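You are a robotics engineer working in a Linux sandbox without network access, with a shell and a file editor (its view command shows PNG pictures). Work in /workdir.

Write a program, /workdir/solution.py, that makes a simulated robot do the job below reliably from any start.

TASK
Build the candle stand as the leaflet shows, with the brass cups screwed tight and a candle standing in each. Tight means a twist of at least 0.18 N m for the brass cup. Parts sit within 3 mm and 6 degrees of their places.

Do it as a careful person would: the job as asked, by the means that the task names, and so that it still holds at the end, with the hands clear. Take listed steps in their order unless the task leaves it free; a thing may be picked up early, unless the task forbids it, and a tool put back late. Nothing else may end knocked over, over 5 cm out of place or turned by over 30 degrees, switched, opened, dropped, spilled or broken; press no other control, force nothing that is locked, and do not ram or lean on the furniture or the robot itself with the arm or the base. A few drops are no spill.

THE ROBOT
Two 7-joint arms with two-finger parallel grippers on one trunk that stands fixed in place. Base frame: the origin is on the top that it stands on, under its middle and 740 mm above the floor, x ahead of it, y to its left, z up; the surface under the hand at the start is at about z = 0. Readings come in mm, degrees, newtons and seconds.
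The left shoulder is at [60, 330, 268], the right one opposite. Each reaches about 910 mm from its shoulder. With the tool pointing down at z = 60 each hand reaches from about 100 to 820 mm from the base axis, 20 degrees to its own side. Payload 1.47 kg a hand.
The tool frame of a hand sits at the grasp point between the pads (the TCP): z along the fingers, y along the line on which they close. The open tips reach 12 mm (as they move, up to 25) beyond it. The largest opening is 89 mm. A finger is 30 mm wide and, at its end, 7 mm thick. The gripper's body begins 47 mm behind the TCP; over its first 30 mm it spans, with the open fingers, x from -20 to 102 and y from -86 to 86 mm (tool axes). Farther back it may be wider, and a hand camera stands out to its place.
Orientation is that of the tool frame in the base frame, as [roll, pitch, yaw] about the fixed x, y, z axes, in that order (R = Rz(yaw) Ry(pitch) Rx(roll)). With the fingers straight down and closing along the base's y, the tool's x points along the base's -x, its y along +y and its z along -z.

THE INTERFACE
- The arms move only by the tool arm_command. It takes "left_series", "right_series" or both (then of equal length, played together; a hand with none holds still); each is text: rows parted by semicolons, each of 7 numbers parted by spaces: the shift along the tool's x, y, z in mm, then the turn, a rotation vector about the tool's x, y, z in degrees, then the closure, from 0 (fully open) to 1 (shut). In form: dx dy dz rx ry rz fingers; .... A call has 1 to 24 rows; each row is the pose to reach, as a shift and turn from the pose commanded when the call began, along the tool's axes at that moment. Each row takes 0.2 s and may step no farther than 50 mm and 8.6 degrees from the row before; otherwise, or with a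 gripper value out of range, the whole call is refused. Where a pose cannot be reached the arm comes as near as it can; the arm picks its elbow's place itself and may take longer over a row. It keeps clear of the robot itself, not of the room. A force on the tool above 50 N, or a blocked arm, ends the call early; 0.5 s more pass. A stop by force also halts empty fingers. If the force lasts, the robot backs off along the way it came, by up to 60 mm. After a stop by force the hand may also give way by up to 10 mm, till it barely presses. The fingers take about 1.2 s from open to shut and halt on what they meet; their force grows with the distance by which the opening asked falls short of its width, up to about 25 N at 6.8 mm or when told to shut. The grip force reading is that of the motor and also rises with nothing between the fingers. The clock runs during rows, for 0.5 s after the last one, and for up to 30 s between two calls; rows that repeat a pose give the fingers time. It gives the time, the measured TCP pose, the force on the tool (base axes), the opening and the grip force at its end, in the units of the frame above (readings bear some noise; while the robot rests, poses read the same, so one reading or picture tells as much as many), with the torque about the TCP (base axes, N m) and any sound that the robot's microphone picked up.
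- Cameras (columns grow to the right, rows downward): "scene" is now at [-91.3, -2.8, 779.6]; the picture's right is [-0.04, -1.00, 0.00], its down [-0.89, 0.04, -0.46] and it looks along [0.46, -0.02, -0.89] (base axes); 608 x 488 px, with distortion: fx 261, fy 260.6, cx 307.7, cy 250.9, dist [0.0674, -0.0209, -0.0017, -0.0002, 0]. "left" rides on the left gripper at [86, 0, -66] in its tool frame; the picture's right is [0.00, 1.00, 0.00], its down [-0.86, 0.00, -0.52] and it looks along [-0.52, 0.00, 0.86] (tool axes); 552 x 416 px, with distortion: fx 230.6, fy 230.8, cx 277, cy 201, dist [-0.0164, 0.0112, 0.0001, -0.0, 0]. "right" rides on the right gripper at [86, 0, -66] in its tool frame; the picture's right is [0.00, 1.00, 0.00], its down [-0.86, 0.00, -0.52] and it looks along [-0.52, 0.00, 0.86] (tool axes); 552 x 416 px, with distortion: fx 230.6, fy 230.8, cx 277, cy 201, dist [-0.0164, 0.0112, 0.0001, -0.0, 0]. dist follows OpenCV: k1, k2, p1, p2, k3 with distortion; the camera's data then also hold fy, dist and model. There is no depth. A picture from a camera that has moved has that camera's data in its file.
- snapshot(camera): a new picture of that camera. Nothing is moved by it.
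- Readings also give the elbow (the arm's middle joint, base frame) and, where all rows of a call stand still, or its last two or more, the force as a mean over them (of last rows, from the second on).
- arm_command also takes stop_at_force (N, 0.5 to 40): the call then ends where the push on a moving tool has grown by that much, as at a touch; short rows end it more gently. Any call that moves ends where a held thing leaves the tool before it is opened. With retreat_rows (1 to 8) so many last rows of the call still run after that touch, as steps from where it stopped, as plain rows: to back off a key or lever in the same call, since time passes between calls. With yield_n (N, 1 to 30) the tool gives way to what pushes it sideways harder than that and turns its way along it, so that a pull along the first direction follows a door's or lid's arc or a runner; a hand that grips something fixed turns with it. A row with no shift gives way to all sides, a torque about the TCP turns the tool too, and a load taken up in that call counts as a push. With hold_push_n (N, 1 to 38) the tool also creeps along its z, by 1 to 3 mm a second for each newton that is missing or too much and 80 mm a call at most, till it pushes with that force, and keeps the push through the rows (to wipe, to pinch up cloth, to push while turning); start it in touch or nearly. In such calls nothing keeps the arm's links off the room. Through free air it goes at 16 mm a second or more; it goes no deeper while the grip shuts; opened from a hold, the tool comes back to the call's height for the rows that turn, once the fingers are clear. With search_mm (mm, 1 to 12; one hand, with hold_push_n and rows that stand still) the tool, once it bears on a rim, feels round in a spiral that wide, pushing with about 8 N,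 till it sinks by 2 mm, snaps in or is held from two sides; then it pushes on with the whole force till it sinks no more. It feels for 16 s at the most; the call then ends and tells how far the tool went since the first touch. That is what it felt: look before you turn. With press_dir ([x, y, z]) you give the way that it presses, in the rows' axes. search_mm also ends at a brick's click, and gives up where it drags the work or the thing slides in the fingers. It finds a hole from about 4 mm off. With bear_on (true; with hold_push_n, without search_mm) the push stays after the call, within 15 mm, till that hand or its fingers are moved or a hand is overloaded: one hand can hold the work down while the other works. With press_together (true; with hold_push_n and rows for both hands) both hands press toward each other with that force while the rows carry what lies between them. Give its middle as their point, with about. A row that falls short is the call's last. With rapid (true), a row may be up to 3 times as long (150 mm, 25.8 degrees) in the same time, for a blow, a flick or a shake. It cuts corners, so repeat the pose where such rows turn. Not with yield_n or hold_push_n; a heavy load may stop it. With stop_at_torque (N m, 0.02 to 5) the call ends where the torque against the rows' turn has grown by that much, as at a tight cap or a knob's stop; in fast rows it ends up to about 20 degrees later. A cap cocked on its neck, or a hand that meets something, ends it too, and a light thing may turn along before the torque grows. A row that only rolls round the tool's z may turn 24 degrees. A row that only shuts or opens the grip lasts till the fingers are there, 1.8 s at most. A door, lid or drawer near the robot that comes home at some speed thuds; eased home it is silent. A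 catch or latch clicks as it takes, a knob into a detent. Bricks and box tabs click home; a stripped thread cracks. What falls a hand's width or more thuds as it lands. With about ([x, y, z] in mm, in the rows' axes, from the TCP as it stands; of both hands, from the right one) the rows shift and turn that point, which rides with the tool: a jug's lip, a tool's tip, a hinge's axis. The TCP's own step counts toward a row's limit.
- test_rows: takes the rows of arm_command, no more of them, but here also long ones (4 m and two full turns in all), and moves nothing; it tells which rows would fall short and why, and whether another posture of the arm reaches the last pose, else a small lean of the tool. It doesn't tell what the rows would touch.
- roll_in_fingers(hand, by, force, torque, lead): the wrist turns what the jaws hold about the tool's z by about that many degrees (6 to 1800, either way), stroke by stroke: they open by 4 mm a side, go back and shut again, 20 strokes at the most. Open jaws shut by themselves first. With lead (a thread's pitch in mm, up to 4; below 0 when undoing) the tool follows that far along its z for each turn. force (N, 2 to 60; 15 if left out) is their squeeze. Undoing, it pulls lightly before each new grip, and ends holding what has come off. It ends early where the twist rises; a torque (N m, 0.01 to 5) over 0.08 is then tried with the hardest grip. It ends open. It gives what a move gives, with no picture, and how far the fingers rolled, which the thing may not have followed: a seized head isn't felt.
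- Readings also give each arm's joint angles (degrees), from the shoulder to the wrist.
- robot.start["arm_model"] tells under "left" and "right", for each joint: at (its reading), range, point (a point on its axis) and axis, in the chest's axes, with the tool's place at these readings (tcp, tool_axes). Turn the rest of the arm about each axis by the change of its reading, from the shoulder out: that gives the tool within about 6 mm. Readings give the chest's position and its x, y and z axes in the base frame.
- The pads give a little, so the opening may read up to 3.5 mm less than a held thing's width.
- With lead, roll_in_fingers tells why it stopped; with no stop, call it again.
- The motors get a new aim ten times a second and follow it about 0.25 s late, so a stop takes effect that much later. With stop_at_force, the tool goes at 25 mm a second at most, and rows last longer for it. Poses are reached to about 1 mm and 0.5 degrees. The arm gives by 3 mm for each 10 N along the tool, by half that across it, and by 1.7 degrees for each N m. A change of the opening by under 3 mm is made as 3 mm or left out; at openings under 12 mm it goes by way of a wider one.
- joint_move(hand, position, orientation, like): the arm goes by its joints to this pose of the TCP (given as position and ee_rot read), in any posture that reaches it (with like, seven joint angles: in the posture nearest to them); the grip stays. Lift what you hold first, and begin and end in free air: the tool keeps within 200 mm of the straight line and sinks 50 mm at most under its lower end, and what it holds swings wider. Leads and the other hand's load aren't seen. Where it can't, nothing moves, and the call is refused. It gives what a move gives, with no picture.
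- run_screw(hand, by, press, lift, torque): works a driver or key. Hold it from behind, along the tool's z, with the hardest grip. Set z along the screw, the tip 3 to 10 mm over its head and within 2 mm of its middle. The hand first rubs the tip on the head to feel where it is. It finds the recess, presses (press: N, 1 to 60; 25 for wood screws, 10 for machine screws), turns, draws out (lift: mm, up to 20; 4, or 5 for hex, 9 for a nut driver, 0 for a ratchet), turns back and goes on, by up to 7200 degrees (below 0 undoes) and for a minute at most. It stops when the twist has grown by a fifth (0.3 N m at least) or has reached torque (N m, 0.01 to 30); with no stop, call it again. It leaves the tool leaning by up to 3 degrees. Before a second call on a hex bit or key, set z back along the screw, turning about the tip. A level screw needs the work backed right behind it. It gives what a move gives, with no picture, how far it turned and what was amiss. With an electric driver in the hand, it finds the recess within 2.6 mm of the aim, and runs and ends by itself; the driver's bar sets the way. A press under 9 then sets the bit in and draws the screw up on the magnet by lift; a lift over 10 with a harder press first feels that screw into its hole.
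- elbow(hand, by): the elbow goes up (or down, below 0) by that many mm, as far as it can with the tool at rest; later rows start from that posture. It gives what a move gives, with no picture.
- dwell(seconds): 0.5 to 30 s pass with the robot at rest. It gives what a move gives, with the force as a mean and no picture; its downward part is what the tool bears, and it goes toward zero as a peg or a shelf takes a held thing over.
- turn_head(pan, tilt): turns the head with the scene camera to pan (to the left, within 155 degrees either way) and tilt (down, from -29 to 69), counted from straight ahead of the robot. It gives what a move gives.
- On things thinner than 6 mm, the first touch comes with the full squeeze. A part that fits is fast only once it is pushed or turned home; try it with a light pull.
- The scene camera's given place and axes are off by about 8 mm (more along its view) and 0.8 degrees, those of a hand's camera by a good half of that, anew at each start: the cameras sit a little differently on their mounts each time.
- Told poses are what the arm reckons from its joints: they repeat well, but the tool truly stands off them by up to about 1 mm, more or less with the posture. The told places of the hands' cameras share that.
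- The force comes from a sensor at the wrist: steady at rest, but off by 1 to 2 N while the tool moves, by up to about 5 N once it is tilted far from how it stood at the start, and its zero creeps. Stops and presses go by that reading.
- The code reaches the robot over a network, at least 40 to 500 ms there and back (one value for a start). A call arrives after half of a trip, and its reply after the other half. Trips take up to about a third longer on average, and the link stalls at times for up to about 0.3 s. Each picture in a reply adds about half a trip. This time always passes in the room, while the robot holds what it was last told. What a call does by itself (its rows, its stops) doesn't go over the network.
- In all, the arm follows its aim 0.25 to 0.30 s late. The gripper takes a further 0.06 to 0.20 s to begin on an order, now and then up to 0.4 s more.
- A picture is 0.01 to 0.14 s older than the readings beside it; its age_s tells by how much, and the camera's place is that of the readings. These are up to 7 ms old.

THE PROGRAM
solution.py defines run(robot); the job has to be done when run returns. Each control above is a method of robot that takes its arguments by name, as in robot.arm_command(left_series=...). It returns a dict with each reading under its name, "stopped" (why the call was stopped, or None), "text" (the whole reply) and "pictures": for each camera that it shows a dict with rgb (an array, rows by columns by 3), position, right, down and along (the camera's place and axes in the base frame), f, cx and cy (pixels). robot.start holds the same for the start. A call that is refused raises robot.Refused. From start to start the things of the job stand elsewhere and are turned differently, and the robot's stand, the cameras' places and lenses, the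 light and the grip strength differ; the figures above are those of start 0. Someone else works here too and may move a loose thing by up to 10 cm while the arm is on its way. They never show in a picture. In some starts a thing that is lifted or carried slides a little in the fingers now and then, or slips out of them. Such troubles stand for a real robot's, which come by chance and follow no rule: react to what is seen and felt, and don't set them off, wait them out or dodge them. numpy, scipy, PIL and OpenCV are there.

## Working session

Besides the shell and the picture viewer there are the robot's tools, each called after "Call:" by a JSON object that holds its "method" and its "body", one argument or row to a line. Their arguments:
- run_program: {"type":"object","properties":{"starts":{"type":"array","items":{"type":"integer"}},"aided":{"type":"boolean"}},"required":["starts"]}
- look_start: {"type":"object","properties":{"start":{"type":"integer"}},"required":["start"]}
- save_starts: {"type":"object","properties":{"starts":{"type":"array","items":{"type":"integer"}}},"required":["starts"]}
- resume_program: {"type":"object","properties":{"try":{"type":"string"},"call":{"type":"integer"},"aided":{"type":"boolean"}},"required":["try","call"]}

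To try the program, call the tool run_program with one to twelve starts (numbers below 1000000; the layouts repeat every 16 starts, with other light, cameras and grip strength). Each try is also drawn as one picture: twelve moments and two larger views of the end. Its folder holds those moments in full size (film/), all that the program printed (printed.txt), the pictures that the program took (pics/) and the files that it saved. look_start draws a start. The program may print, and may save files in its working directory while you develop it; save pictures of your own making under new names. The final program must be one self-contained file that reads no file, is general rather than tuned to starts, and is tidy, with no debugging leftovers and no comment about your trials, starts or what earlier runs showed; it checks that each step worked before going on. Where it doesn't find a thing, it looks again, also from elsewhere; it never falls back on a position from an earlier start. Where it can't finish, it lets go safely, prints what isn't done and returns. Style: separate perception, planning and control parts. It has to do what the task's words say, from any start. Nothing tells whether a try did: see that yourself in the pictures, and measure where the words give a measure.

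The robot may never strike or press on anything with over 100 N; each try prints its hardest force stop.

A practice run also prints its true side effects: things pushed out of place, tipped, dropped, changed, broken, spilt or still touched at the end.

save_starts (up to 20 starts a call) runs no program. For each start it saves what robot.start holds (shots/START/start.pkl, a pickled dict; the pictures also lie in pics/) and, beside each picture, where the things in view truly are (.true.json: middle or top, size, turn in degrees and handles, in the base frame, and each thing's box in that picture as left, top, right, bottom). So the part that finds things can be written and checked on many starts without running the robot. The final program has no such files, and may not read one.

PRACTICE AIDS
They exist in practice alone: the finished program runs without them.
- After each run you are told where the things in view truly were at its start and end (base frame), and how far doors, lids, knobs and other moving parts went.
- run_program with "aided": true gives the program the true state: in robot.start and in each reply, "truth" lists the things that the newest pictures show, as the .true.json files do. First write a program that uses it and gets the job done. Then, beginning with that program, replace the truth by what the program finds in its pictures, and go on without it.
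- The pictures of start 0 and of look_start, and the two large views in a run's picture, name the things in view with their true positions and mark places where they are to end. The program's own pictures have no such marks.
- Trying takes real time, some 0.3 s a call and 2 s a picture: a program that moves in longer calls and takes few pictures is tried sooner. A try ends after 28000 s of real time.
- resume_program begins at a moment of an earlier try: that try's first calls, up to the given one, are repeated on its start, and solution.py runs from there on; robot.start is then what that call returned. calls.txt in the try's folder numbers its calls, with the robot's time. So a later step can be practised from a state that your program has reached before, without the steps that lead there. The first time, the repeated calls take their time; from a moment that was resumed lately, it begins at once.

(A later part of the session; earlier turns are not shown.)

Call:
{"method": "run_program", "body": {
  "starts": [100,101,102,103,104,105,106,107,108,109,110,161]
}}

```text
start 100: the program ran to its end; ended at 663 s after 431 calls; force stops 0; side effects: none; picture: runs/025_start100/film.png
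truly, at the start (base frame, mm): candle stand base middle [302.0, -124.0, 83.0], turned -90.0 degrees; pine knob middle [473.0, 27.0, 26.0], turned -50.0 degrees; white ball middle [433.0, -261.0, 27.0], turned -116.0 degrees; pine knob middle [483.0, 142.0, 26.0], turned 79.0 degrees; grey disc middle [120.0, -132.0, 10.0], turned 68.0 degrees; white ball middle [440.0, -396.0, 27.0], turned 11.0 degrees; grey disc middle [241.0, 252.0, 19.0], turned -176.0 degrees; pine knob middle [196.0, -92.0, 20.0], turned -117.0 degrees; white ball middle [305.0, -519.0, 27.0], turned -44.0 degrees; red candle middle [507.0, -354.0, 68.0], turned -90.0 degrees; red candle middle [507.0, -414.0, 68.0], turned -90.0 degrees; red candle middle [507.0, -474.0, 68.0], turned -90.0 degrees; brass cup middle [499.0, -108.0, 27.0], turned -100.0 degrees; brass cup middle [439.0, -45.0, 27.0], turned 81.0 degrees; brass cup middle [549.0, -246.0, 27.0], turned -98.0 degrees; candle stand work board middle [387.0, -124.0, 15.0], turned -90.0 degrees
truly, at the end (base frame, mm): candle stand base middle [303.0, -125.0, 83.0], turned -90.0 degrees; pine knob middle [303.0, -24.0, 54.0], turned -54.0 degrees; white ball middle [304.0, -224.0, 89.0], turned -102.0 degrees; pine knob middle [303.0, -225.0, 54.0], turned 47.0 degrees; grey disc middle [303.0, -125.0, 81.0], turned 44.0 degrees; white ball middle [303.0, -125.0, 109.0], turned -150.0 degrees; grey disc middle [303.0, -125.0, 137.0], turned 157.0 degrees; pine knob middle [303.0, -124.0, 54.0], turned -25.0 degrees; white ball middle [303.0, -25.0, 89.0], turned 32.0 degrees; red candle middle [304.0, -224.0, 178.0], turned -104.0 degrees; red candle middle [303.0, -125.0, 218.0], turned -30.0 degrees; red candle middle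 [303.0, -25.0, 178.0], turned 7.0 degrees; brass cup middle [303.0, -25.0, 125.0], turned -116.0 degrees; brass cup middle [304.0, -225.0, 125.0], turned 52.0 degrees; brass cup middle [303.0, -125.0, 165.0], turned 127.0 degrees
The cup on the outer rod was tightened with 0.31 N m.
The cup on the outer rod was tightened with 0.32 N m.
The cup on the middle rod was tightened with 0.30 N m.
The candle stand is built.

start 101: the program ran to its end; ended at 759 s after 485 calls; force stops 0; side effects: none; picture: runs/025_start101/film.png
truly, at the start (base frame, mm): candle stand base middle [238.0, -5.0, 83.0], turned 112.0 degrees; pine knob middle [463.0, 176.0, 26.0], turned 7.0 degrees; white ball middle [458.0, -23.0, 27.0], turned 157.0 degrees; pine knob middle [419.0, 277.0, 26.0], turned -102.0 degrees; grey disc middle [249.0, -292.0, 19.0], turned 61.0 degrees; white ball middle [552.0, -458.0, 27.0], turned 72.0 degrees; grey disc middle [144.0, 210.0, 10.0], turned -8.0 degrees; pine knob middle [199.0, 319.0, 21.0], turned 65.0 degrees; white ball middle [263.0, -417.0, 27.0], turned 162.0 degrees; red candle middle [507.0, -254.0, 68.0], turned -90.0 degrees; red candle middle [507.0, -314.0, 68.0], turned -90.0 degrees; red candle middle [507.0, -374.0, 68.0], turned -90.0 degrees; brass cup middle [526.0, -170.0, 27.0], turned -134.0 degrees; brass cup middle [482.0, 50.0, 27.0], turned -139.0 degrees; brass cup middle [530.0, -18.0, 27.0], turned -159.0 degrees; candle stand work board middle [387.0, -24.0, 15.0], turned -90.0 degrees
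truly, at the end (base frame, mm): candle stand base middle [263.0, -4.0, 83.0], turned 94.0 degrees; pine knob middle [270.0, -104.0, 54.0], turned -47.0 degrees; white ball middle [269.0, -104.0, 89.0], turned 158.0 degrees; pine knob middle [256.0, 95.0, 54.0], turned -142.0 degrees; grey disc middle [263.0, -4.0, 81.0], turned 105.0 degrees; white ball middle [256.0, 95.0, 89.0], turned 149.0 degrees; grey disc middle [263.0, -4.0, 137.0], turned 13.0 degrees; pine knob middle [263.0, -4.0, 54.0], turned -31.0 degrees; white ball middle [263.0, -4.0, 109.0], turned -117.0 degrees; red candle middle [269.0, -104.0, 178.0], turned -86.0 degrees; red candle middle [262.0, -4.0, 218.0], turned -26.0 degrees; red candle middle [256.0, 96.0, 178.0], turned 19.0 degrees; brass cup middle [263.0, -4.0, 165.0], turned 137.0 degrees; brass cup middle [269.0, -104.0, 125.0], turned 164.0 degrees; brass cup middle [256.0, 96.0, 125.0], turned 99.0 degrees
The cup on the outer rod was tightened with 0.27 N m.
The cup on the outer rod was tightened with 0.31 N m.
The cup on the middle rod was tightened with 0.28 N m.
The candle stand is built.

start 102: the program ran to its end; ended at 690 s after 470 calls; force stops 0; side effects: none; picture: runs/025_start102/film.png
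truly, at the start (base frame, mm): candle stand base middle [194.0, 23.0, 81.0], turned 66.0 degrees; pine knob middle [472.0, 65.0, 26.0], turned 88.0 degrees; white ball middle [536.0, -90.0, 27.0], turned 100.0 degrees; pine knob middle [420.0, 270.0, 26.0], turned 24.0 degrees; grey disc middle [273.0, -359.0, 19.0], turned 105.0 degrees; white ball middle [476.0, -448.0, 27.0], turned -41.0 degrees; grey disc middle [300.0, 329.0, 19.0], turned 35.0 degrees; pine knob middle [223.0, 268.0, 26.0], turned 28.0 degrees; white ball middle [142.0, -199.0, 18.0], turned -170.0 degrees; red candle middle [514.0, -249.0, 68.0], turned -90.0 degrees; red candle middle [514.0, -309.0, 68.0], turned -90.0 degrees; red candle middle [515.0, -369.0, 68.0], turned -90.0 degrees; brass cup middle [416.0, 140.0, 27.0], turned -118.0 degrees; brass cup middle [393.0, -219.0, 27.0], turned 133.0 degrees; brass cup middle [525.0, -152.0, 27.0], turned 162.0 degrees; candle stand work board middle [392.0, -20.0, 15.0], turned -90.0 degrees
truly, at the end (base frame, mm): candle stand base middle [259.0, 23.0, 83.0], turned 91.0 degrees; pine knob middle [260.0, -78.0, 54.0], turned 52.0 degrees; white ball middle [258.0, 123.0, 89.0], turned -152.0 degrees; pine knob middle [259.0, 122.0, 54.0], turned -16.0 degrees; grey disc middle [259.0, 23.0, 137.0], turned 168.0 degrees; white ball middle [261.0, -77.0, 89.0], turned -26.0 degrees; grey disc middle [259.0, 24.0, 81.0], turned -28.0 degrees; pine knob middle [259.0, 24.0, 54.0], turned -28.0 degrees; white ball middle [259.0, 23.0, 109.0], turned 172.0 degrees; red candle middle [260.0, -77.0, 178.0], turned -89.0 degrees; red candle middle [259.0, 23.0, 218.0], turned -29.0 degrees; red candle middle [258.0, 123.0, 178.0],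 turned 16.0 degrees; brass cup middle [258.0, 123.0, 125.0], turned -150.0 degrees; brass cup middle [260.0, -77.0, 125.0], turned 148.0 degrees; brass cup middle [259.0, 23.0, 165.0], turned 68.0 degrees
The cup on the outer rod was tightened with 0.30 N m.
The cup on the outer rod was tightened with 0.33 N m.
The cup on the middle rod was tightened with 0.31 N m.
The candle stand is built.

start 103: the program ran to its end; ended at 765 s after 461 calls; force stops 0; side effects: none; picture: runs/025_start103/film.png
truly, at the start (base frame, mm): candle stand base middle [252.0, 76.0, 83.0], turned -90.0 degrees; pine knob middle [425.0, 155.0, 26.0], turned 6.0 degrees; white ball middle [447.0, -93.0, 27.0], turned 28.0 degrees; pine knob middle [374.0, 396.0, 26.0], turned 167.0 degrees; grey disc middle [103.0, 22.0, 10.0], turned 58.0 degrees; white ball middle [402.0, -207.0, 27.0], turned -21.0 degrees; grey disc middle [250.0, 337.0, 19.0], turned 149.0 degrees; pine knob middle [113.0, 180.0, 17.0], turned 66.0 degrees; white ball middle [62.0, -146.0, 18.0], turned 110.0 degrees; red candle middle [457.0, -154.0, 68.0], turned -90.0 degrees; red candle middle [457.0, -214.0, 68.0], turned -90.0 degrees; red candle middle [457.0, -274.0, 68.0], turned -90.0 degrees; brass cup middle [371.0, 251.0, 27.0], turned -158.0 degrees; brass cup middle [365.0, -36.0, 27.0], turned 163.0 degrees; brass cup middle [447.0, 94.0, 27.0], turned 42.0 degrees; candle stand leaflet middle [624.0, 95.0, 133.0], turned -90.0 degrees
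truly, at the end (base frame, mm): candle stand base middle [253.0, 74.0, 83.0], turned -90.0 degrees; pine knob middle [253.0, -26.0, 54.0], turned -11.0 degrees; white ball middle [254.0, -26.0, 89.0], turned -2.0 degrees; pine knob middle [253.0, 174.0, 54.0], turned 100.0 degrees; grey disc middle [253.0, 74.0, 137.0], turned 73.0 degrees; white ball middle [252.0, 174.0, 89.0], turned 114.0 degrees; grey disc middle [253.0, 74.0, 81.0], turned 97.0 degrees; pine knob middle [253.0, 74.0, 54.0], turned 97.0 degrees; white ball middle [252.0, 74.0, 109.0], turned 50.0 degrees; red candle middle [254.0, -26.0, 178.0], turned -75.0 degrees; red candle middle [253.0, 174.0, 178.0], turned -60.0 degrees; red candle middle [253.0, 74.0, 218.0], turned -45.0 degrees; brass cup middle [253.0, 74.0, 165.0], turned 176.0 degrees; brass cup middle [253.0, -26.0, 125.0], turned 160.0 degrees; brass cup middle [253.0, 174.0, 125.0], turned 99.0 degrees
The cup on the outer rod was tightened with 0.35 N m.
The cup on the outer rod was tightened with 0.31 N m.
The cup on the middle rod was tightened with 0.29 N m.
The candle stand is built.

start 104: the program ran to its end; ended at 687 s after 441 calls; force stops 0; side effects: none; picture: runs/025_start104/film.png
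truly, at the start (base frame, mm): candle stand base middle [252.0, -74.0, 83.0], turned -90.0 degrees; pine knob middle [475.0, 91.0, 26.0], turned -99.0 degrees; white ball middle [422.0, -62.0, 27.0], turned -89.0 degrees; pine knob middle [328.0, 189.0, 26.0], turned -45.0 degrees; grey disc middle [150.0, -47.0, 15.0], turned -176.0 degrees; white ball middle [480.0, -495.0, 27.0], turned 154.0 degrees; grey disc middle [173.0, 268.0, 19.0], turned 144.0 degrees; pine knob middle [183.0, 124.0, 26.0], turned -34.0 degrees; white ball middle [199.0, -418.0, 27.0], turned 76.0 degrees; red candle middle [457.0, -304.0, 68.0], turned -90.0 degrees; red candle middle [457.0, -364.0, 68.0], turned -90.0 degrees; red candle middle [457.0, -424.0, 68.0], turned -90.0 degrees; brass cup middle [500.0, -205.0, 27.0], turned 9.0 degrees; brass cup middle [381.0, 49.0, 27.0], turned -92.0 degrees; brass cup middle [414.0, -137.0, 27.0], turned -37.0 degrees; candle stand work board middle [337.0, -74.0, 15.0], turned -90.0 degrees
truly, at the end (base frame, mm): candle stand base middle [253.0, -74.0, 83.0], turned -91.0 degrees; pine knob middle [252.0, -74.0, 54.0], turned -31.0 degrees; white ball middle [252.0, -175.0, 89.0], turned -118.0 degrees; pine knob middle [252.0, -174.0, 54.0], turned -88.0 degrees; grey disc middle [253.0, -74.0, 81.0], turned -89.0 degrees; white ball middle [255.0, 26.0, 89.0], turned -49.0 degrees; grey disc middle [253.0, -74.0, 137.0], turned 118.0 degrees; pine knob middle [255.0, 25.0, 54.0], turned -50.0 degrees; white ball middle [253.0, -74.0, 109.0], turned 152.0 degrees; red candle middle [252.0, -174.0, 178.0], turned -81.0 degrees; red candle middle [253.0, -74.0, 218.0], turned -30.0 degrees; red candle middle [255.0, 26.0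, 178.0], turned 14.0 degrees; brass cup middle [253.0, -74.0, 165.0], turned -115.0 degrees; brass cup middle [252.0, -174.0, 125.0], turned -139.0 degrees; brass cup middle [255.0, 26.0, 125.0], turned -32.0 degrees
The cup on the outer rod was tightened with 0.32 N m.
The cup on the outer rod was tightened with 0.33 N m.
The cup on the middle rod was tightened with 0.32 N m.
The candle stand is built.

start 105: the program ran to its end; ended at 1028 s after 527 calls; force stops 0; side effects: none; picture: runs/025_start105/film.png
truly, at the start (base frame, mm): candle stand base middle [167.0, -23.0, 83.0], turned 110.0 degrees; pine knob middle [324.0, -20.0, 26.0], turned -158.0 degrees; white ball middle [337.0, -229.0, 27.0], turned 60.0 degrees; pine knob middle [306.0, 312.0, 26.0], turned -172.0 degrees; grey disc middle [232.0, -450.0, 19.0], turned 84.0 degrees; white ball middle [600.0, -303.0, 19.0], turned -90.0 degrees; grey disc middle [195.0, 291.0, 19.0], turned -36.0 degrees; pine knob middle [43.0, 233.0, 17.0], turned -5.0 degrees; red candle middle [454.0, -275.0, 68.0], turned -90.0 degrees; red candle middle [454.0, -335.0, 68.0], turned -90.0 degrees; red candle middle [454.0, -395.0, 68.0], turned -90.0 degrees; brass cup middle [484.0, -53.0, 27.0], turned -10.0 degrees; brass cup middle [440.0, 40.0, 27.0], turned -173.0 degrees; brass cup middle [442.0, -173.0, 27.0], turned -113.0 degrees; candle stand work board middle [335.0, -44.0, 15.0], turned -90.0 degrees; candle stand leaflet middle [632.0, -24.0, 133.0], turned -90.0 degrees
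truly, at the end (base frame, mm): candle stand base middle [173.0, -24.0, 83.0], turned 91.0 degrees; pine knob middle [176.0, -124.0, 54.0], turned -162.0 degrees; white ball middle [176.0, -124.0, 89.0], turned 45.0 degrees; pine knob middle [172.0, 76.0, 54.0], turned 123.0 degrees; grey disc middle [173.0, -24.0, 81.0], turned -174.0 degrees; white ball middle [174.0, -24.0, 109.0], turned 20.0 degrees; grey disc middle [174.0, -24.0, 137.0], turned -101.0 degrees; pine knob middle [173.0, -24.0, 54.0], turned 40.0 degrees; white ball middle [172.0, 75.0, 89.0], turned 41.0 degrees; red candle middle [175.0, -124.0, 178.0], turned 16.0 degrees; red candle middle [173.0, -24.0, 218.0], turned -14.0 degrees; red candle middle [171.0, 76.0, 178.0], turned 20.0 degrees; brass cup middle [173.0, -24.0, 165.0], turned -104.0 degrees; brass cup middle [175.0, -124.0, 125.0], turned 159.0 degrees; brass cup middle [171.0, 76.0, 125.0], turned -83.0 degrees
The cup on the outer rod was tightened with 0.36 N m.
The cup on the outer rod was tightened with 0.33 N m.
The cup on the middle rod was tightened with 0.33 N m.
The candle stand is built.

start 106: the program ran to its end; ended at 873 s after 481 calls; force stops 0; side effects: none; picture: runs/025_start106/film.png
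truly, at the start (base frame, mm): candle stand base middle [194.0, 25.0, 82.0], turned 138.0 degrees; pine knob middle [429.0, 17.0, 26.0], turned 177.0 degrees; white ball middle [404.0, -93.0, 27.0], turned 139.0 degrees; pine knob middle [497.0, 221.0, 26.0], turned -103.0 degrees; grey disc middle [300.0, -378.0, 19.0], turned 95.0 degrees; white ball middle [427.0, -322.0, 27.0], turned 72.0 degrees; grey disc middle [93.0, 211.0, 10.0], turned 89.0 degrees; pine knob middle [264.0, 347.0, 26.0], turned 108.0 degrees; white ball middle [152.0, -178.0, 18.0], turned -14.0 degrees; red candle middle [507.0, -254.0, 68.0], turned -90.0 degrees; red candle middle [507.0, -314.0, 68.0], turned -90.0 degrees; red candle middle [507.0, -374.0, 68.0], turned -90.0 degrees; brass cup middle [489.0, 17.0, 27.0], turned 107.0 degrees; brass cup middle [509.0, 149.0, 27.0], turned 61.0 degrees; brass cup middle [519.0, -97.0, 27.0], turned -156.0 degrees; candle stand work board middle [387.0, -24.0, 15.0], turned -90.0 degrees
truly, at the end (base frame, mm): candle stand base middle [228.0, 24.0, 83.0], turned 87.0 degrees; pine knob middle [224.0, -75.0, 54.0], turned 152.0 degrees; white ball middle [224.0, -76.0, 89.0], turned 116.0 degrees; pine knob middle [234.0, 124.0, 54.0], turned -108.0 degrees; grey disc middle [228.0, 25.0, 81.0], turned 164.0 degrees; white ball middle [234.0, 124.0, 89.0], turned -155.0 degrees; grey disc middle [229.0, 24.0, 137.0], turned 100.0 degrees; pine knob middle [228.0, 25.0, 54.0], turned 42.0 degrees; white ball middle [228.0, 24.0, 109.0], turned -51.0 degrees; red candle middle [223.0, -75.0, 178.0], turned -89.0 degrees; red candle middle [228.0, 24.0, 218.0], turned -33.0 degrees; red candle middle [233.0, 124.0, 178.0], turned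 16.0 degrees; brass cup middle [223.0, -76.0, 125.0], turned 57.0 degrees; brass cup middle [228.0, 24.0, 165.0], turned 25.0 degrees; brass cup middle [233.0, 124.0, 125.0], turned -76.0 degrees
The cup on the outer rod was tightened with 0.32 N m.
The cup on the outer rod was tightened with 0.35 N m.
The cup on the middle rod was tightened with 0.32 N m.
The candle stand is built.

start 107: the program ran to its end; ended at 822 s after 511 calls; force stops 0; side effects: none; picture: runs/025_start107/film.png
truly, at the start (base frame, mm): candle stand base middle [324.0, -166.0, 83.0], turned 78.0 degrees; pine knob middle [457.0, 35.0, 26.0], turned 116.0 degrees; white ball middle [475.0, -90.0, 27.0], turned -83.0 degrees; pine knob middle [429.0, 201.0, 26.0], turned 131.0 degrees; grey disc middle [131.0, -137.0, 10.0], turned 9.0 degrees; white ball middle [419.0, -371.0, 27.0], turned -19.0 degrees; grey disc middle [161.0, 28.0, 10.0], turned 50.0 degrees; pine knob middle [82.0, 119.0, 17.0], turned -28.0 degrees; white ball middle [176.0, -340.0, 19.0], turned 138.0 degrees; red candle middle [507.0, -254.0, 68.0], turned -90.0 degrees; red candle middle [507.0, -314.0, 68.0], turned -90.0 degrees; red candle middle [507.0, -374.0, 68.0], turned -90.0 degrees; brass cup middle [406.0, 108.0, 27.0], turned 11.0 degrees; brass cup middle [546.0, 55.0, 27.0], turned -69.0 degrees; brass cup middle [526.0, -167.0, 27.0], turned -173.0 degrees; candle stand work board middle [387.0, -24.0, 15.0], turned -90.0 degrees
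truly, at the end (base frame, mm): candle stand base middle [325.0, -166.0, 83.0], turned 78.0 degrees; pine knob middle [304.0, -264.0, 54.0], turned 91.0 degrees; white ball middle [305.0, -264.0, 89.0], turned -93.0 degrees; pine knob middle [347.0, -69.0, 54.0], turned 85.0 degrees; grey disc middle [325.0, -167.0, 137.0], turned -33.0 degrees; white ball middle [347.0, -69.0, 89.0], turned 74.0 degrees; grey disc middle [326.0, -166.0, 81.0], turned 10.0 degrees; pine knob middle [325.0, -166.0, 54.0], turned -13.0 degrees; white ball middle [325.0, -166.0, 109.0], turned 51.0 degrees; red candle middle [346.0, -69.0, 178.0], turned -88.0 degrees; red candle middle [325.0, -166.0, 218.0], turned -57.0 degrees; red candle middle [304.0, -264.0, 178.0], turned -27.0 degrees; brass cup middle [304.0, -264.0, 125.0], turned -32.0 degrees; brass cup middle [325.0, -166.0, 165.0], turned 125.0 degrees; brass cup middle [346.0, -69.0, 125.0], turned 151.0 degrees
The cup on the outer rod was tightened with 0.32 N m.
The cup on the outer rod was tightened with 0.30 N m.
The cup on the middle rod was tightened with 0.31 N m.
The candle stand is built.

start 108: the program ran to its end; ended at 839 s after 530 calls; force stops 0; side effects: none; picture: runs/025_start108/film.png
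truly, at the start (base frame, mm): candle stand base middle [268.0, 49.0, 83.0], turned 70.0 degrees; pine knob middle [406.0, 212.0, 26.0], turned -54.0 degrees; white ball middle [502.0, -103.0, 27.0], turned 44.0 degrees; pine knob middle [422.0, 327.0, 26.0], turned 106.0 degrees; grey disc middle [265.0, -305.0, 19.0], turned -170.0 degrees; white ball middle [406.0, -222.0, 27.0], turned 70.0 degrees; grey disc middle [227.0, 411.0, 19.0], turned -14.0 degrees; pine knob middle [151.0, 251.0, 17.0], turned 120.0 degrees; white ball middle [88.0, -51.0, 18.0], turned -67.0 degrees; red candle middle [512.0, -196.0, 68.0], turned -90.0 degrees; red candle middle [512.0, -256.0, 68.0], turned -90.0 degrees; red candle middle [513.0, -316.0, 68.0], turned -90.0 degrees; brass cup middle [421.0, -65.0, 27.0], turned -89.0 degrees; brass cup middle [473.0, 165.0, 27.0], turned -19.0 degrees; brass cup middle [491.0, 8.0, 27.0], turned 40.0 degrees; candle stand work board middle [391.0, 33.0, 15.0], turned -90.0 degrees
truly, at the end (base frame, mm): candle stand base middle [269.0, 47.0, 83.0], turned 70.0 degrees; pine knob middle [304.0, 140.0, 54.0], turned -70.0 degrees; white ball middle [234.0, -47.0, 89.0], turned 41.0 degrees; pine knob middle [235.0, -47.0, 54.0], turned 44.0 degrees; grey disc middle [269.0, 47.0, 81.0], turned -121.0 degrees; white ball middle [304.0, 140.0, 89.0], turned 97.0 degrees; grey disc middle [268.0, 47.0, 137.0], turned -87.0 degrees; pine knob middle [269.0, 47.0, 54.0], turned 152.0 degrees; white ball middle [269.0, 47.0, 109.0], turned -55.0 degrees; red candle middle [234.0, -47.0, 178.0], turned -80.0 degrees; red candle middle [269.0, 47.0, 218.0], turned -50.0 degrees; red candle middle [304.0, 141.0, 178.0], turned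 -65.0 degrees; brass cup middle [269.0, 47.0, 165.0], turned -112.0 degrees; brass cup middle [304.0, 141.0, 125.0], turned -40.0 degrees; brass cup middle [234.0, -47.0, 125.0], turned -11.0 degrees
The cup on the outer rod was tightened with 0.34 N m.
The cup on the outer rod was tightened with 0.35 N m.
The cup on the middle rod was tightened with 0.30 N m.
The candle stand is built.

start 109: the program ran to its end; ended at 869 s after 497 calls; force stops 0; side effects: none; picture: runs/025_start109/film.png
truly, at the start (base frame, mm): candle stand base middle [238.0, -37.0, 83.0], turned 66.0 degrees; pine knob middle [497.0, 8.0, 26.0], turned 0.0 degrees; white ball middle [381.0, -44.0, 27.0], turned -83.0 degrees; pine knob middle [340.0, 355.0, 26.0], turned 129.0 degrees; grey disc middle [223.0, -398.0, 19.0], turned -30.0 degrees; white ball middle [359.0, -337.0, 27.0], turned 8.0 degrees; grey disc middle [55.0, 85.0, 10.0], turned -100.0 degrees; pine knob middle [255.0, 256.0, 26.0], turned 168.0 degrees; white ball middle [297.0, -422.0, 27.0], turned 77.0 degrees; red candle middle [509.0, -254.0, 68.0], turned -90.0 degrees; red candle middle [510.0, -314.0, 68.0], turned -90.0 degrees; red candle middle [510.0, -374.0, 68.0], turned -90.0 degrees; brass cup middle [450.0, -131.0, 27.0], turned -40.0 degrees; brass cup middle [541.0, -107.0, 27.0], turned -156.0 degrees; brass cup middle [535.0, 72.0, 27.0], turned 136.0 degrees; candle stand work board middle [389.0, -24.0, 15.0], turned -90.0 degrees
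truly, at the end (base frame, mm): candle stand base middle [238.0, -39.0, 83.0], turned 88.0 degrees; pine knob middle [238.0, -40.0, 54.0], turned -3.0 degrees; white ball middle [235.0, -140.0, 89.0], turned -112.0 degrees; pine knob middle [235.0, -139.0, 54.0], turned 54.0 degrees; grey disc middle [237.0, -40.0, 137.0], turned 49.0 degrees; white ball middle [240.0, 60.0, 89.0], turned 58.0 degrees; grey disc middle [238.0, -40.0, 81.0], turned -83.0 degrees; pine knob middle [240.0, 61.0, 54.0], turned 116.0 degrees; white ball middle [238.0, -40.0, 109.0], turned 150.0 degrees; red candle middle [235.0, -139.0, 178.0], turned -82.0 degrees; red candle middle [238.0, -39.0, 218.0], turned -31.0 degrees; red candle middle [241.0, 61.0, 178.0], turned 14.0 degrees; brass cup middle [235.0, -139.0, 125.0], turned 12.0 degrees; brass cup middle [238.0, -39.0, 165.0], turned 80.0 degrees; brass cup middle [241.0, 61.0, 125.0], turned -152.0 degrees
The cup on the outer rod was tightened with 0.30 N m.
The cup on the outer rod was tightened with 0.31 N m.
The cup on the middle rod was tightened with 0.32 N m.
The candle stand is built.

start 110: the program ran to its end; ended at 677 s after 438 calls; force stops 0; side effects: none; picture: runs/025_start110/film.png
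truly, at the start (base frame, mm): candle stand base middle [178.0, -32.0, 79.0], turned -90.0 degrees; pine knob middle [535.0, 120.0, 26.0], turned -40.0 degrees; white ball middle [354.0, -127.0, 27.0], turned 18.0 degrees; pine knob middle [400.0, 307.0, 26.0], turned 129.0 degrees; grey disc middle [307.0, -19.0, 19.0], turned -124.0 degrees; white ball middle [435.0, -348.0, 27.0], turned -90.0 degrees; grey disc middle [327.0, 170.0, 19.0], turned 47.0 degrees; pine knob middle [88.0, 119.0, 17.0], turned -4.0 degrees; white ball middle [334.0, 69.0, 27.0], turned 52.0 degrees; red candle middle [509.0, -259.0, 68.0], turned -90.0 degrees; red candle middle [508.0, -319.0, 68.0], turned -90.0 degrees; red candle middle [508.0, -379.0, 68.0], turned -90.0 degrees; brass cup middle [494.0, -4.0, 27.0], turned 179.0 degrees; brass cup middle [537.0, -70.0, 27.0], turned 119.0 degrees; brass cup middle [397.0, -48.0, 27.0], turned 97.0 degrees; candle stand work board middle [391.0, -28.0, 15.0], turned -90.0 degrees
truly, at the end (base frame, mm): candle stand base middle [232.0, -33.0, 83.0], turned -90.0 degrees; pine knob middle [233.0, 67.0, 54.0], turned 64.0 degrees; white ball middle [232.0, -133.0, 89.0], turned 0.0 degrees; pine knob middle [232.0, -132.0, 54.0], turned 47.0 degrees; grey disc middle [232.0, -32.0, 137.0], turned -64.0 degrees; white ball middle [232.0, -32.0, 109.0], turned 131.0 degrees; grey disc middle [233.0, -33.0, 81.0], turned 52.0 degrees; pine knob middle [232.0, -33.0, 54.0], turned -3.0 degrees; white ball middle [233.0, 67.0, 89.0], turned 39.0 degrees; red candle middle [231.0, -133.0, 178.0], turned -1.0 degrees; red candle middle [232.0, -33.0, 218.0], turned -31.0 degrees; red candle middle [232.0, 67.0, 178.0], turned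 14.0 degrees; brass cup middle [232.0, -133.0, 125.0], turned 124.0 degrees; brass cup middle [232.0, -33.0, 165.0], turned -3.0 degrees; brass cup middle [232.0, 67.0, 125.0], turned 94.0 degrees
The cup on the outer rod was tightened with 0.33 N m.
The cup on the outer rod was tightened with 0.37 N m.
The cup on the middle rod was tightened with 0.34 N m.
The candle stand is built.

start 161: the program ran to its end; ended at 755 s after 465 calls; force stops 0; side effects: none; picture: runs/025_start161/film.png
truly, at the start (base frame, mm): candle stand base middle [139.0, 16.0, 81.0], turned -107.0 degrees; pine knob middle [336.0, -111.0, 26.0], turned 5.0 degrees; white ball middle [431.0, -128.0, 27.0], turned 12.0 degrees; pine knob middle [352.0, 239.0, 26.0], turned 131.0 degrees; grey disc middle [243.0, -316.0, 19.0], turned 46.0 degrees; white ball middle [393.0, -270.0, 27.0], turned 170.0 degrees; grey disc middle [223.0, 361.0, 19.0], turned 39.0 degrees; pine knob middle [-22.0, 102.0, 17.0], turned 74.0 degrees; white ball middle [269.0, -93.0, 27.0], turned 18.0 degrees; red candle middle [457.0, -254.0, 68.0], turned -90.0 degrees; red candle middle [457.0, -314.0, 68.0], turned -90.0 degrees; red candle middle [457.0, -374.0, 68.0], turned -90.0 degrees; brass cup middle [374.0, 80.0, 27.0], turned -151.0 degrees; brass cup middle [419.0, 192.0, 27.0], turned 81.0 degrees; brass cup middle [433.0, -26.0, 27.0], turned 158.0 degrees; candle stand leaflet middle [632.0, -24.0, 133.0], turned -90.0 degrees
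truly, at the end (base frame, mm): candle stand base middle [180.0, 14.0, 83.0], turned -95.0 degrees; pine knob middle [171.0, -86.0, 54.0], turned -9.0 degrees; white ball middle [188.0, 113.0, 89.0], turned 52.0 degrees; pine knob middle [188.0, 113.0, 54.0], turned 78.0 degrees; grey disc middle [180.0, 13.0, 81.0], turned 109.0 degrees; white ball middle [180.0, 14.0, 109.0], turned 74.0 degrees; grey disc middle [180.0, 14.0, 137.0], turned -40.0 degrees; pine knob middle [179.0, 14.0, 54.0], turned -133.0 degrees; white ball middle [172.0, -86.0, 89.0], turned 0.0 degrees; red candle middle [171.0, -86.0, 178.0], turned -65.0 degrees; red candle middle [180.0, 14.0, 218.0], turned -20.0 degrees; red candle middle [188.0, 113.0, 178.0], turned 14.0 degrees; brass cup middle [172.0, -86.0, 125.0], turned 157.0 degrees; brass cup middle [180.0, 14.0, 165.0], turned 11.0 degrees; brass cup middle [189.0, 114.0, 125.0], turned 167.0 degrees
The cup on the outer rod was tightened with 0.36 N m.
The cup on the outer rod was tightened with 0.32 N m.
The cup on the middle rod was tightened with 0.32 N m.
The candle stand is built.
```

```bash
cd /workdir; cmp solution.py dev/final_025.py && echo final; python3 dev/trace.py 025_start100,303,-125,-90 025_start101,263,-4,94 025_start102,259,23,91 025_start103,253,74,-90 025_start104,253,-74,-91 025_start105,173,-24,91 025_start106,228,24,87 025_start107,325,-166,78 025_start108,269,47,70 025_start109,238,-39,88 025_start110,232,-33,-90 025_start161,180,14,-95 | python3 -c "
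import sys,re
for l in sys.stdin:
    w=l.split()
    if not w: continue
    t=w[6:]; keep=[]; i=0
    while i<len(t):
        if i+1<len(t) and t[i].endswith(')x2') and re.search(r'R\dx4$',t[i+1]): i+=2; keep.append('.')
        else: keep.append(t[i]); i+=1
    print(w[0],' '.join(keep))
"
```

```text
final
025_start100 . . . . . . . . . . . . . .
025_start101 38rR1x2 . . 115l(209,320)x3 137l(389,121)x1 . . . 218r(253,-290)x2 228rR1x6 . . . . . . . .
025_start102 38l(188,21)x1 50lR1x1 . . . . . . . 248r(276,-358)x2 258rR1x6 . . . . . .
025_start103 . . . . . . . 232r(103,21)x2 242rR1x5 . . . . . .
025_start104 . . . . . . . . . . . . . .
025_start105 40rR1x2 . . 120l(43,229)x2 130lR1x7 . . . 259r(592,-310)x3 . 306l(195,291)x2 315lR1x5 340l(439,41)x5 363lR0x4 . . . . .
025_start106 39lR1x2 . . . . . . . . . 325r(521,-99)x3 . 396l(510,149)x5 418lR1x4 . . .
025_start107 . . . . . . 207r(186,-342)x2 216rR1x3 234r(486,-26)x2 243l(486,-21)x2 259lR1x2 . . . . . . . .
025_start108 . . 98l(152,249)x2 108lR1x6 . 184r(502,-104)x3 . . 246r(266,-305)x2 255rR1x5 273l(471,71)x1 275lR2x1 277l(472,331)x1 279l(401,230)x3 286r(471,-71)x1 289r(330,-110)x1 291r(470,-329)x1 293r(400,-230)x3 . . . . . . . .
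025_start109 40rR1x2 58l(497,9)x2 . . 127r(498,7)x1 133l(495,11)x2 142r(498,7)x1 148l(495,11)x2 157r(497,6)x1 . . . . . . . . . . . .
025_start110 38r(165,-32)x1 50rR1x1 . . . . . . . . . . . . . .
025_start161 38l(131,15)x1 50lR1x1 . . 113l(-14,111)x3 130lR1x4 . . . . . . . . . . .
```

```bash
cd /workdir && cmp solution.py dev/final_025.py && echo same && python3 -c "import ast;ast.parse(open('solution.py').read());print('ok')" && wc -l solution.py && python3 dev/mont2.py dev/v.png 025_start105,340,363 025_start106,325,418 025_start107,207,260 025_start108,184,200 025_start108,255,272 025_start109,58,160 025_start101,115,140; ls -la dev/v.png; cat dev/mont2.py
```

```text
same
ok
2397 solution.py
-rw-r--r-- 1 agent agent 5903366 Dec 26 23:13 dev/v.png
import sys,glob,cv2,numpy as np
ims=[]
for spec in sys.argv[2:]:
    run,a,b=spec.split(',')
    for f in sorted(glob.glob(f'runs/{run}/pics/*.png'),key=lambda f:int(f.split('/')[-1].split('_')[0])):
        n=int(f.split('/')[-1].split('_')[0])
        if int(a)<=n<=int(b):
            im=cv2.imread(f)[90:400,110:445]; im=cv2.convertScaleAbs(cv2.resize(im,(250,230),interpolation=cv2.INTER_AREA),alpha=1.4)
            cv2.putText(im,'%s:%d'%(run[-2:],n),(3,14),0,0.5,(0,255,255)); ims.append(im)
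while len(ims)%6: ims.append(np.zeros_like(ims[0]))
cv2.imwrite(sys.argv[1],np.vstack([np.hstack(ims[k:k+6]) for k in range(0,len(ims),6)]))
```

```bash
cd /workdir && python3 dev/mont2.py dev/v1.png 025_start105,338,365 && python3 dev/mont2.py dev/v2.png 025_start106,322,420 && python3 dev/mont2.py dev/v3.png 025_start107,205,262 && python3 dev/mont2.py dev/v4.png 025_start108,178,202 025_start108,253,274 && python3 dev/mont2.py dev/v5.png 025_start109,52,162 && python3 -c "
import cv2
for i in range(1,6): print(cv2.imread(f'dev/v{i}.png').shape)"; cat dev/trace.py
```

```text
(460, 1500, 3)
(690, 1500, 3)
(460, 1500, 3)
(690, 1500, 3)
(920, 1500, 3)
# sequence of hand-camera pictures of an unaided try: tool point and its distance to the nearest rod at the end
import sys,glob,json,re,numpy as np
def tool(j):
    p,r,d,a=[np.array(j[k],float) for k in ('position','right','down','along')]
    x=-0.856*d-0.517*a; z=-0.517*d+0.856*a
    return p-86*x+66*z
for spec in sys.argv[1:]:
    run,bx,by,yaw=spec.split(','); bx,by,yaw=map(float,(bx,by,yaw))
    u=np.array([np.cos(np.radians(yaw)),np.sin(np.radians(yaw))]); rods=[np.array([bx,by])+k*100*u for k in (-1,0,1)]
    fs=sorted(glob.glob(f'/workdir/runs/{run}/pics/*.json'),key=lambda f:int(f.split('/')[-1].split('_')[0]))
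    out=[];last=None
    for f in fs:
        n,side=f.split('/')[-1][:-5].split('_')[:2]
        if int(n)<15 or side=='scene': continue
        t=tool(json.load(open(f))); d=[np.linalg.norm(t[:2]-r) for r in rods]
        key=(side[0],'R%d'%np.argmin(d)) if min(d)<42 and t[2]>60 else (side[0],tuple(t[:2].round()))
        same=last and key[0]==last[0] and (key[1]==last[1] or (not isinstance(key[1],str) and not isinstance(last[1],str) and np.linalg.norm(np.subtract(key[1],last[1]))<45))
        if same: out[-1][1]+=1
        else: out.append(['%d%s%s'%(int(n),key[0],key[1] if isinstance(key[1],str) else '(%d,%d)'%key[1]),1])
        last=key
    print(run,' '.join('%sx%d'%tuple(o) for o in out)); print()
```

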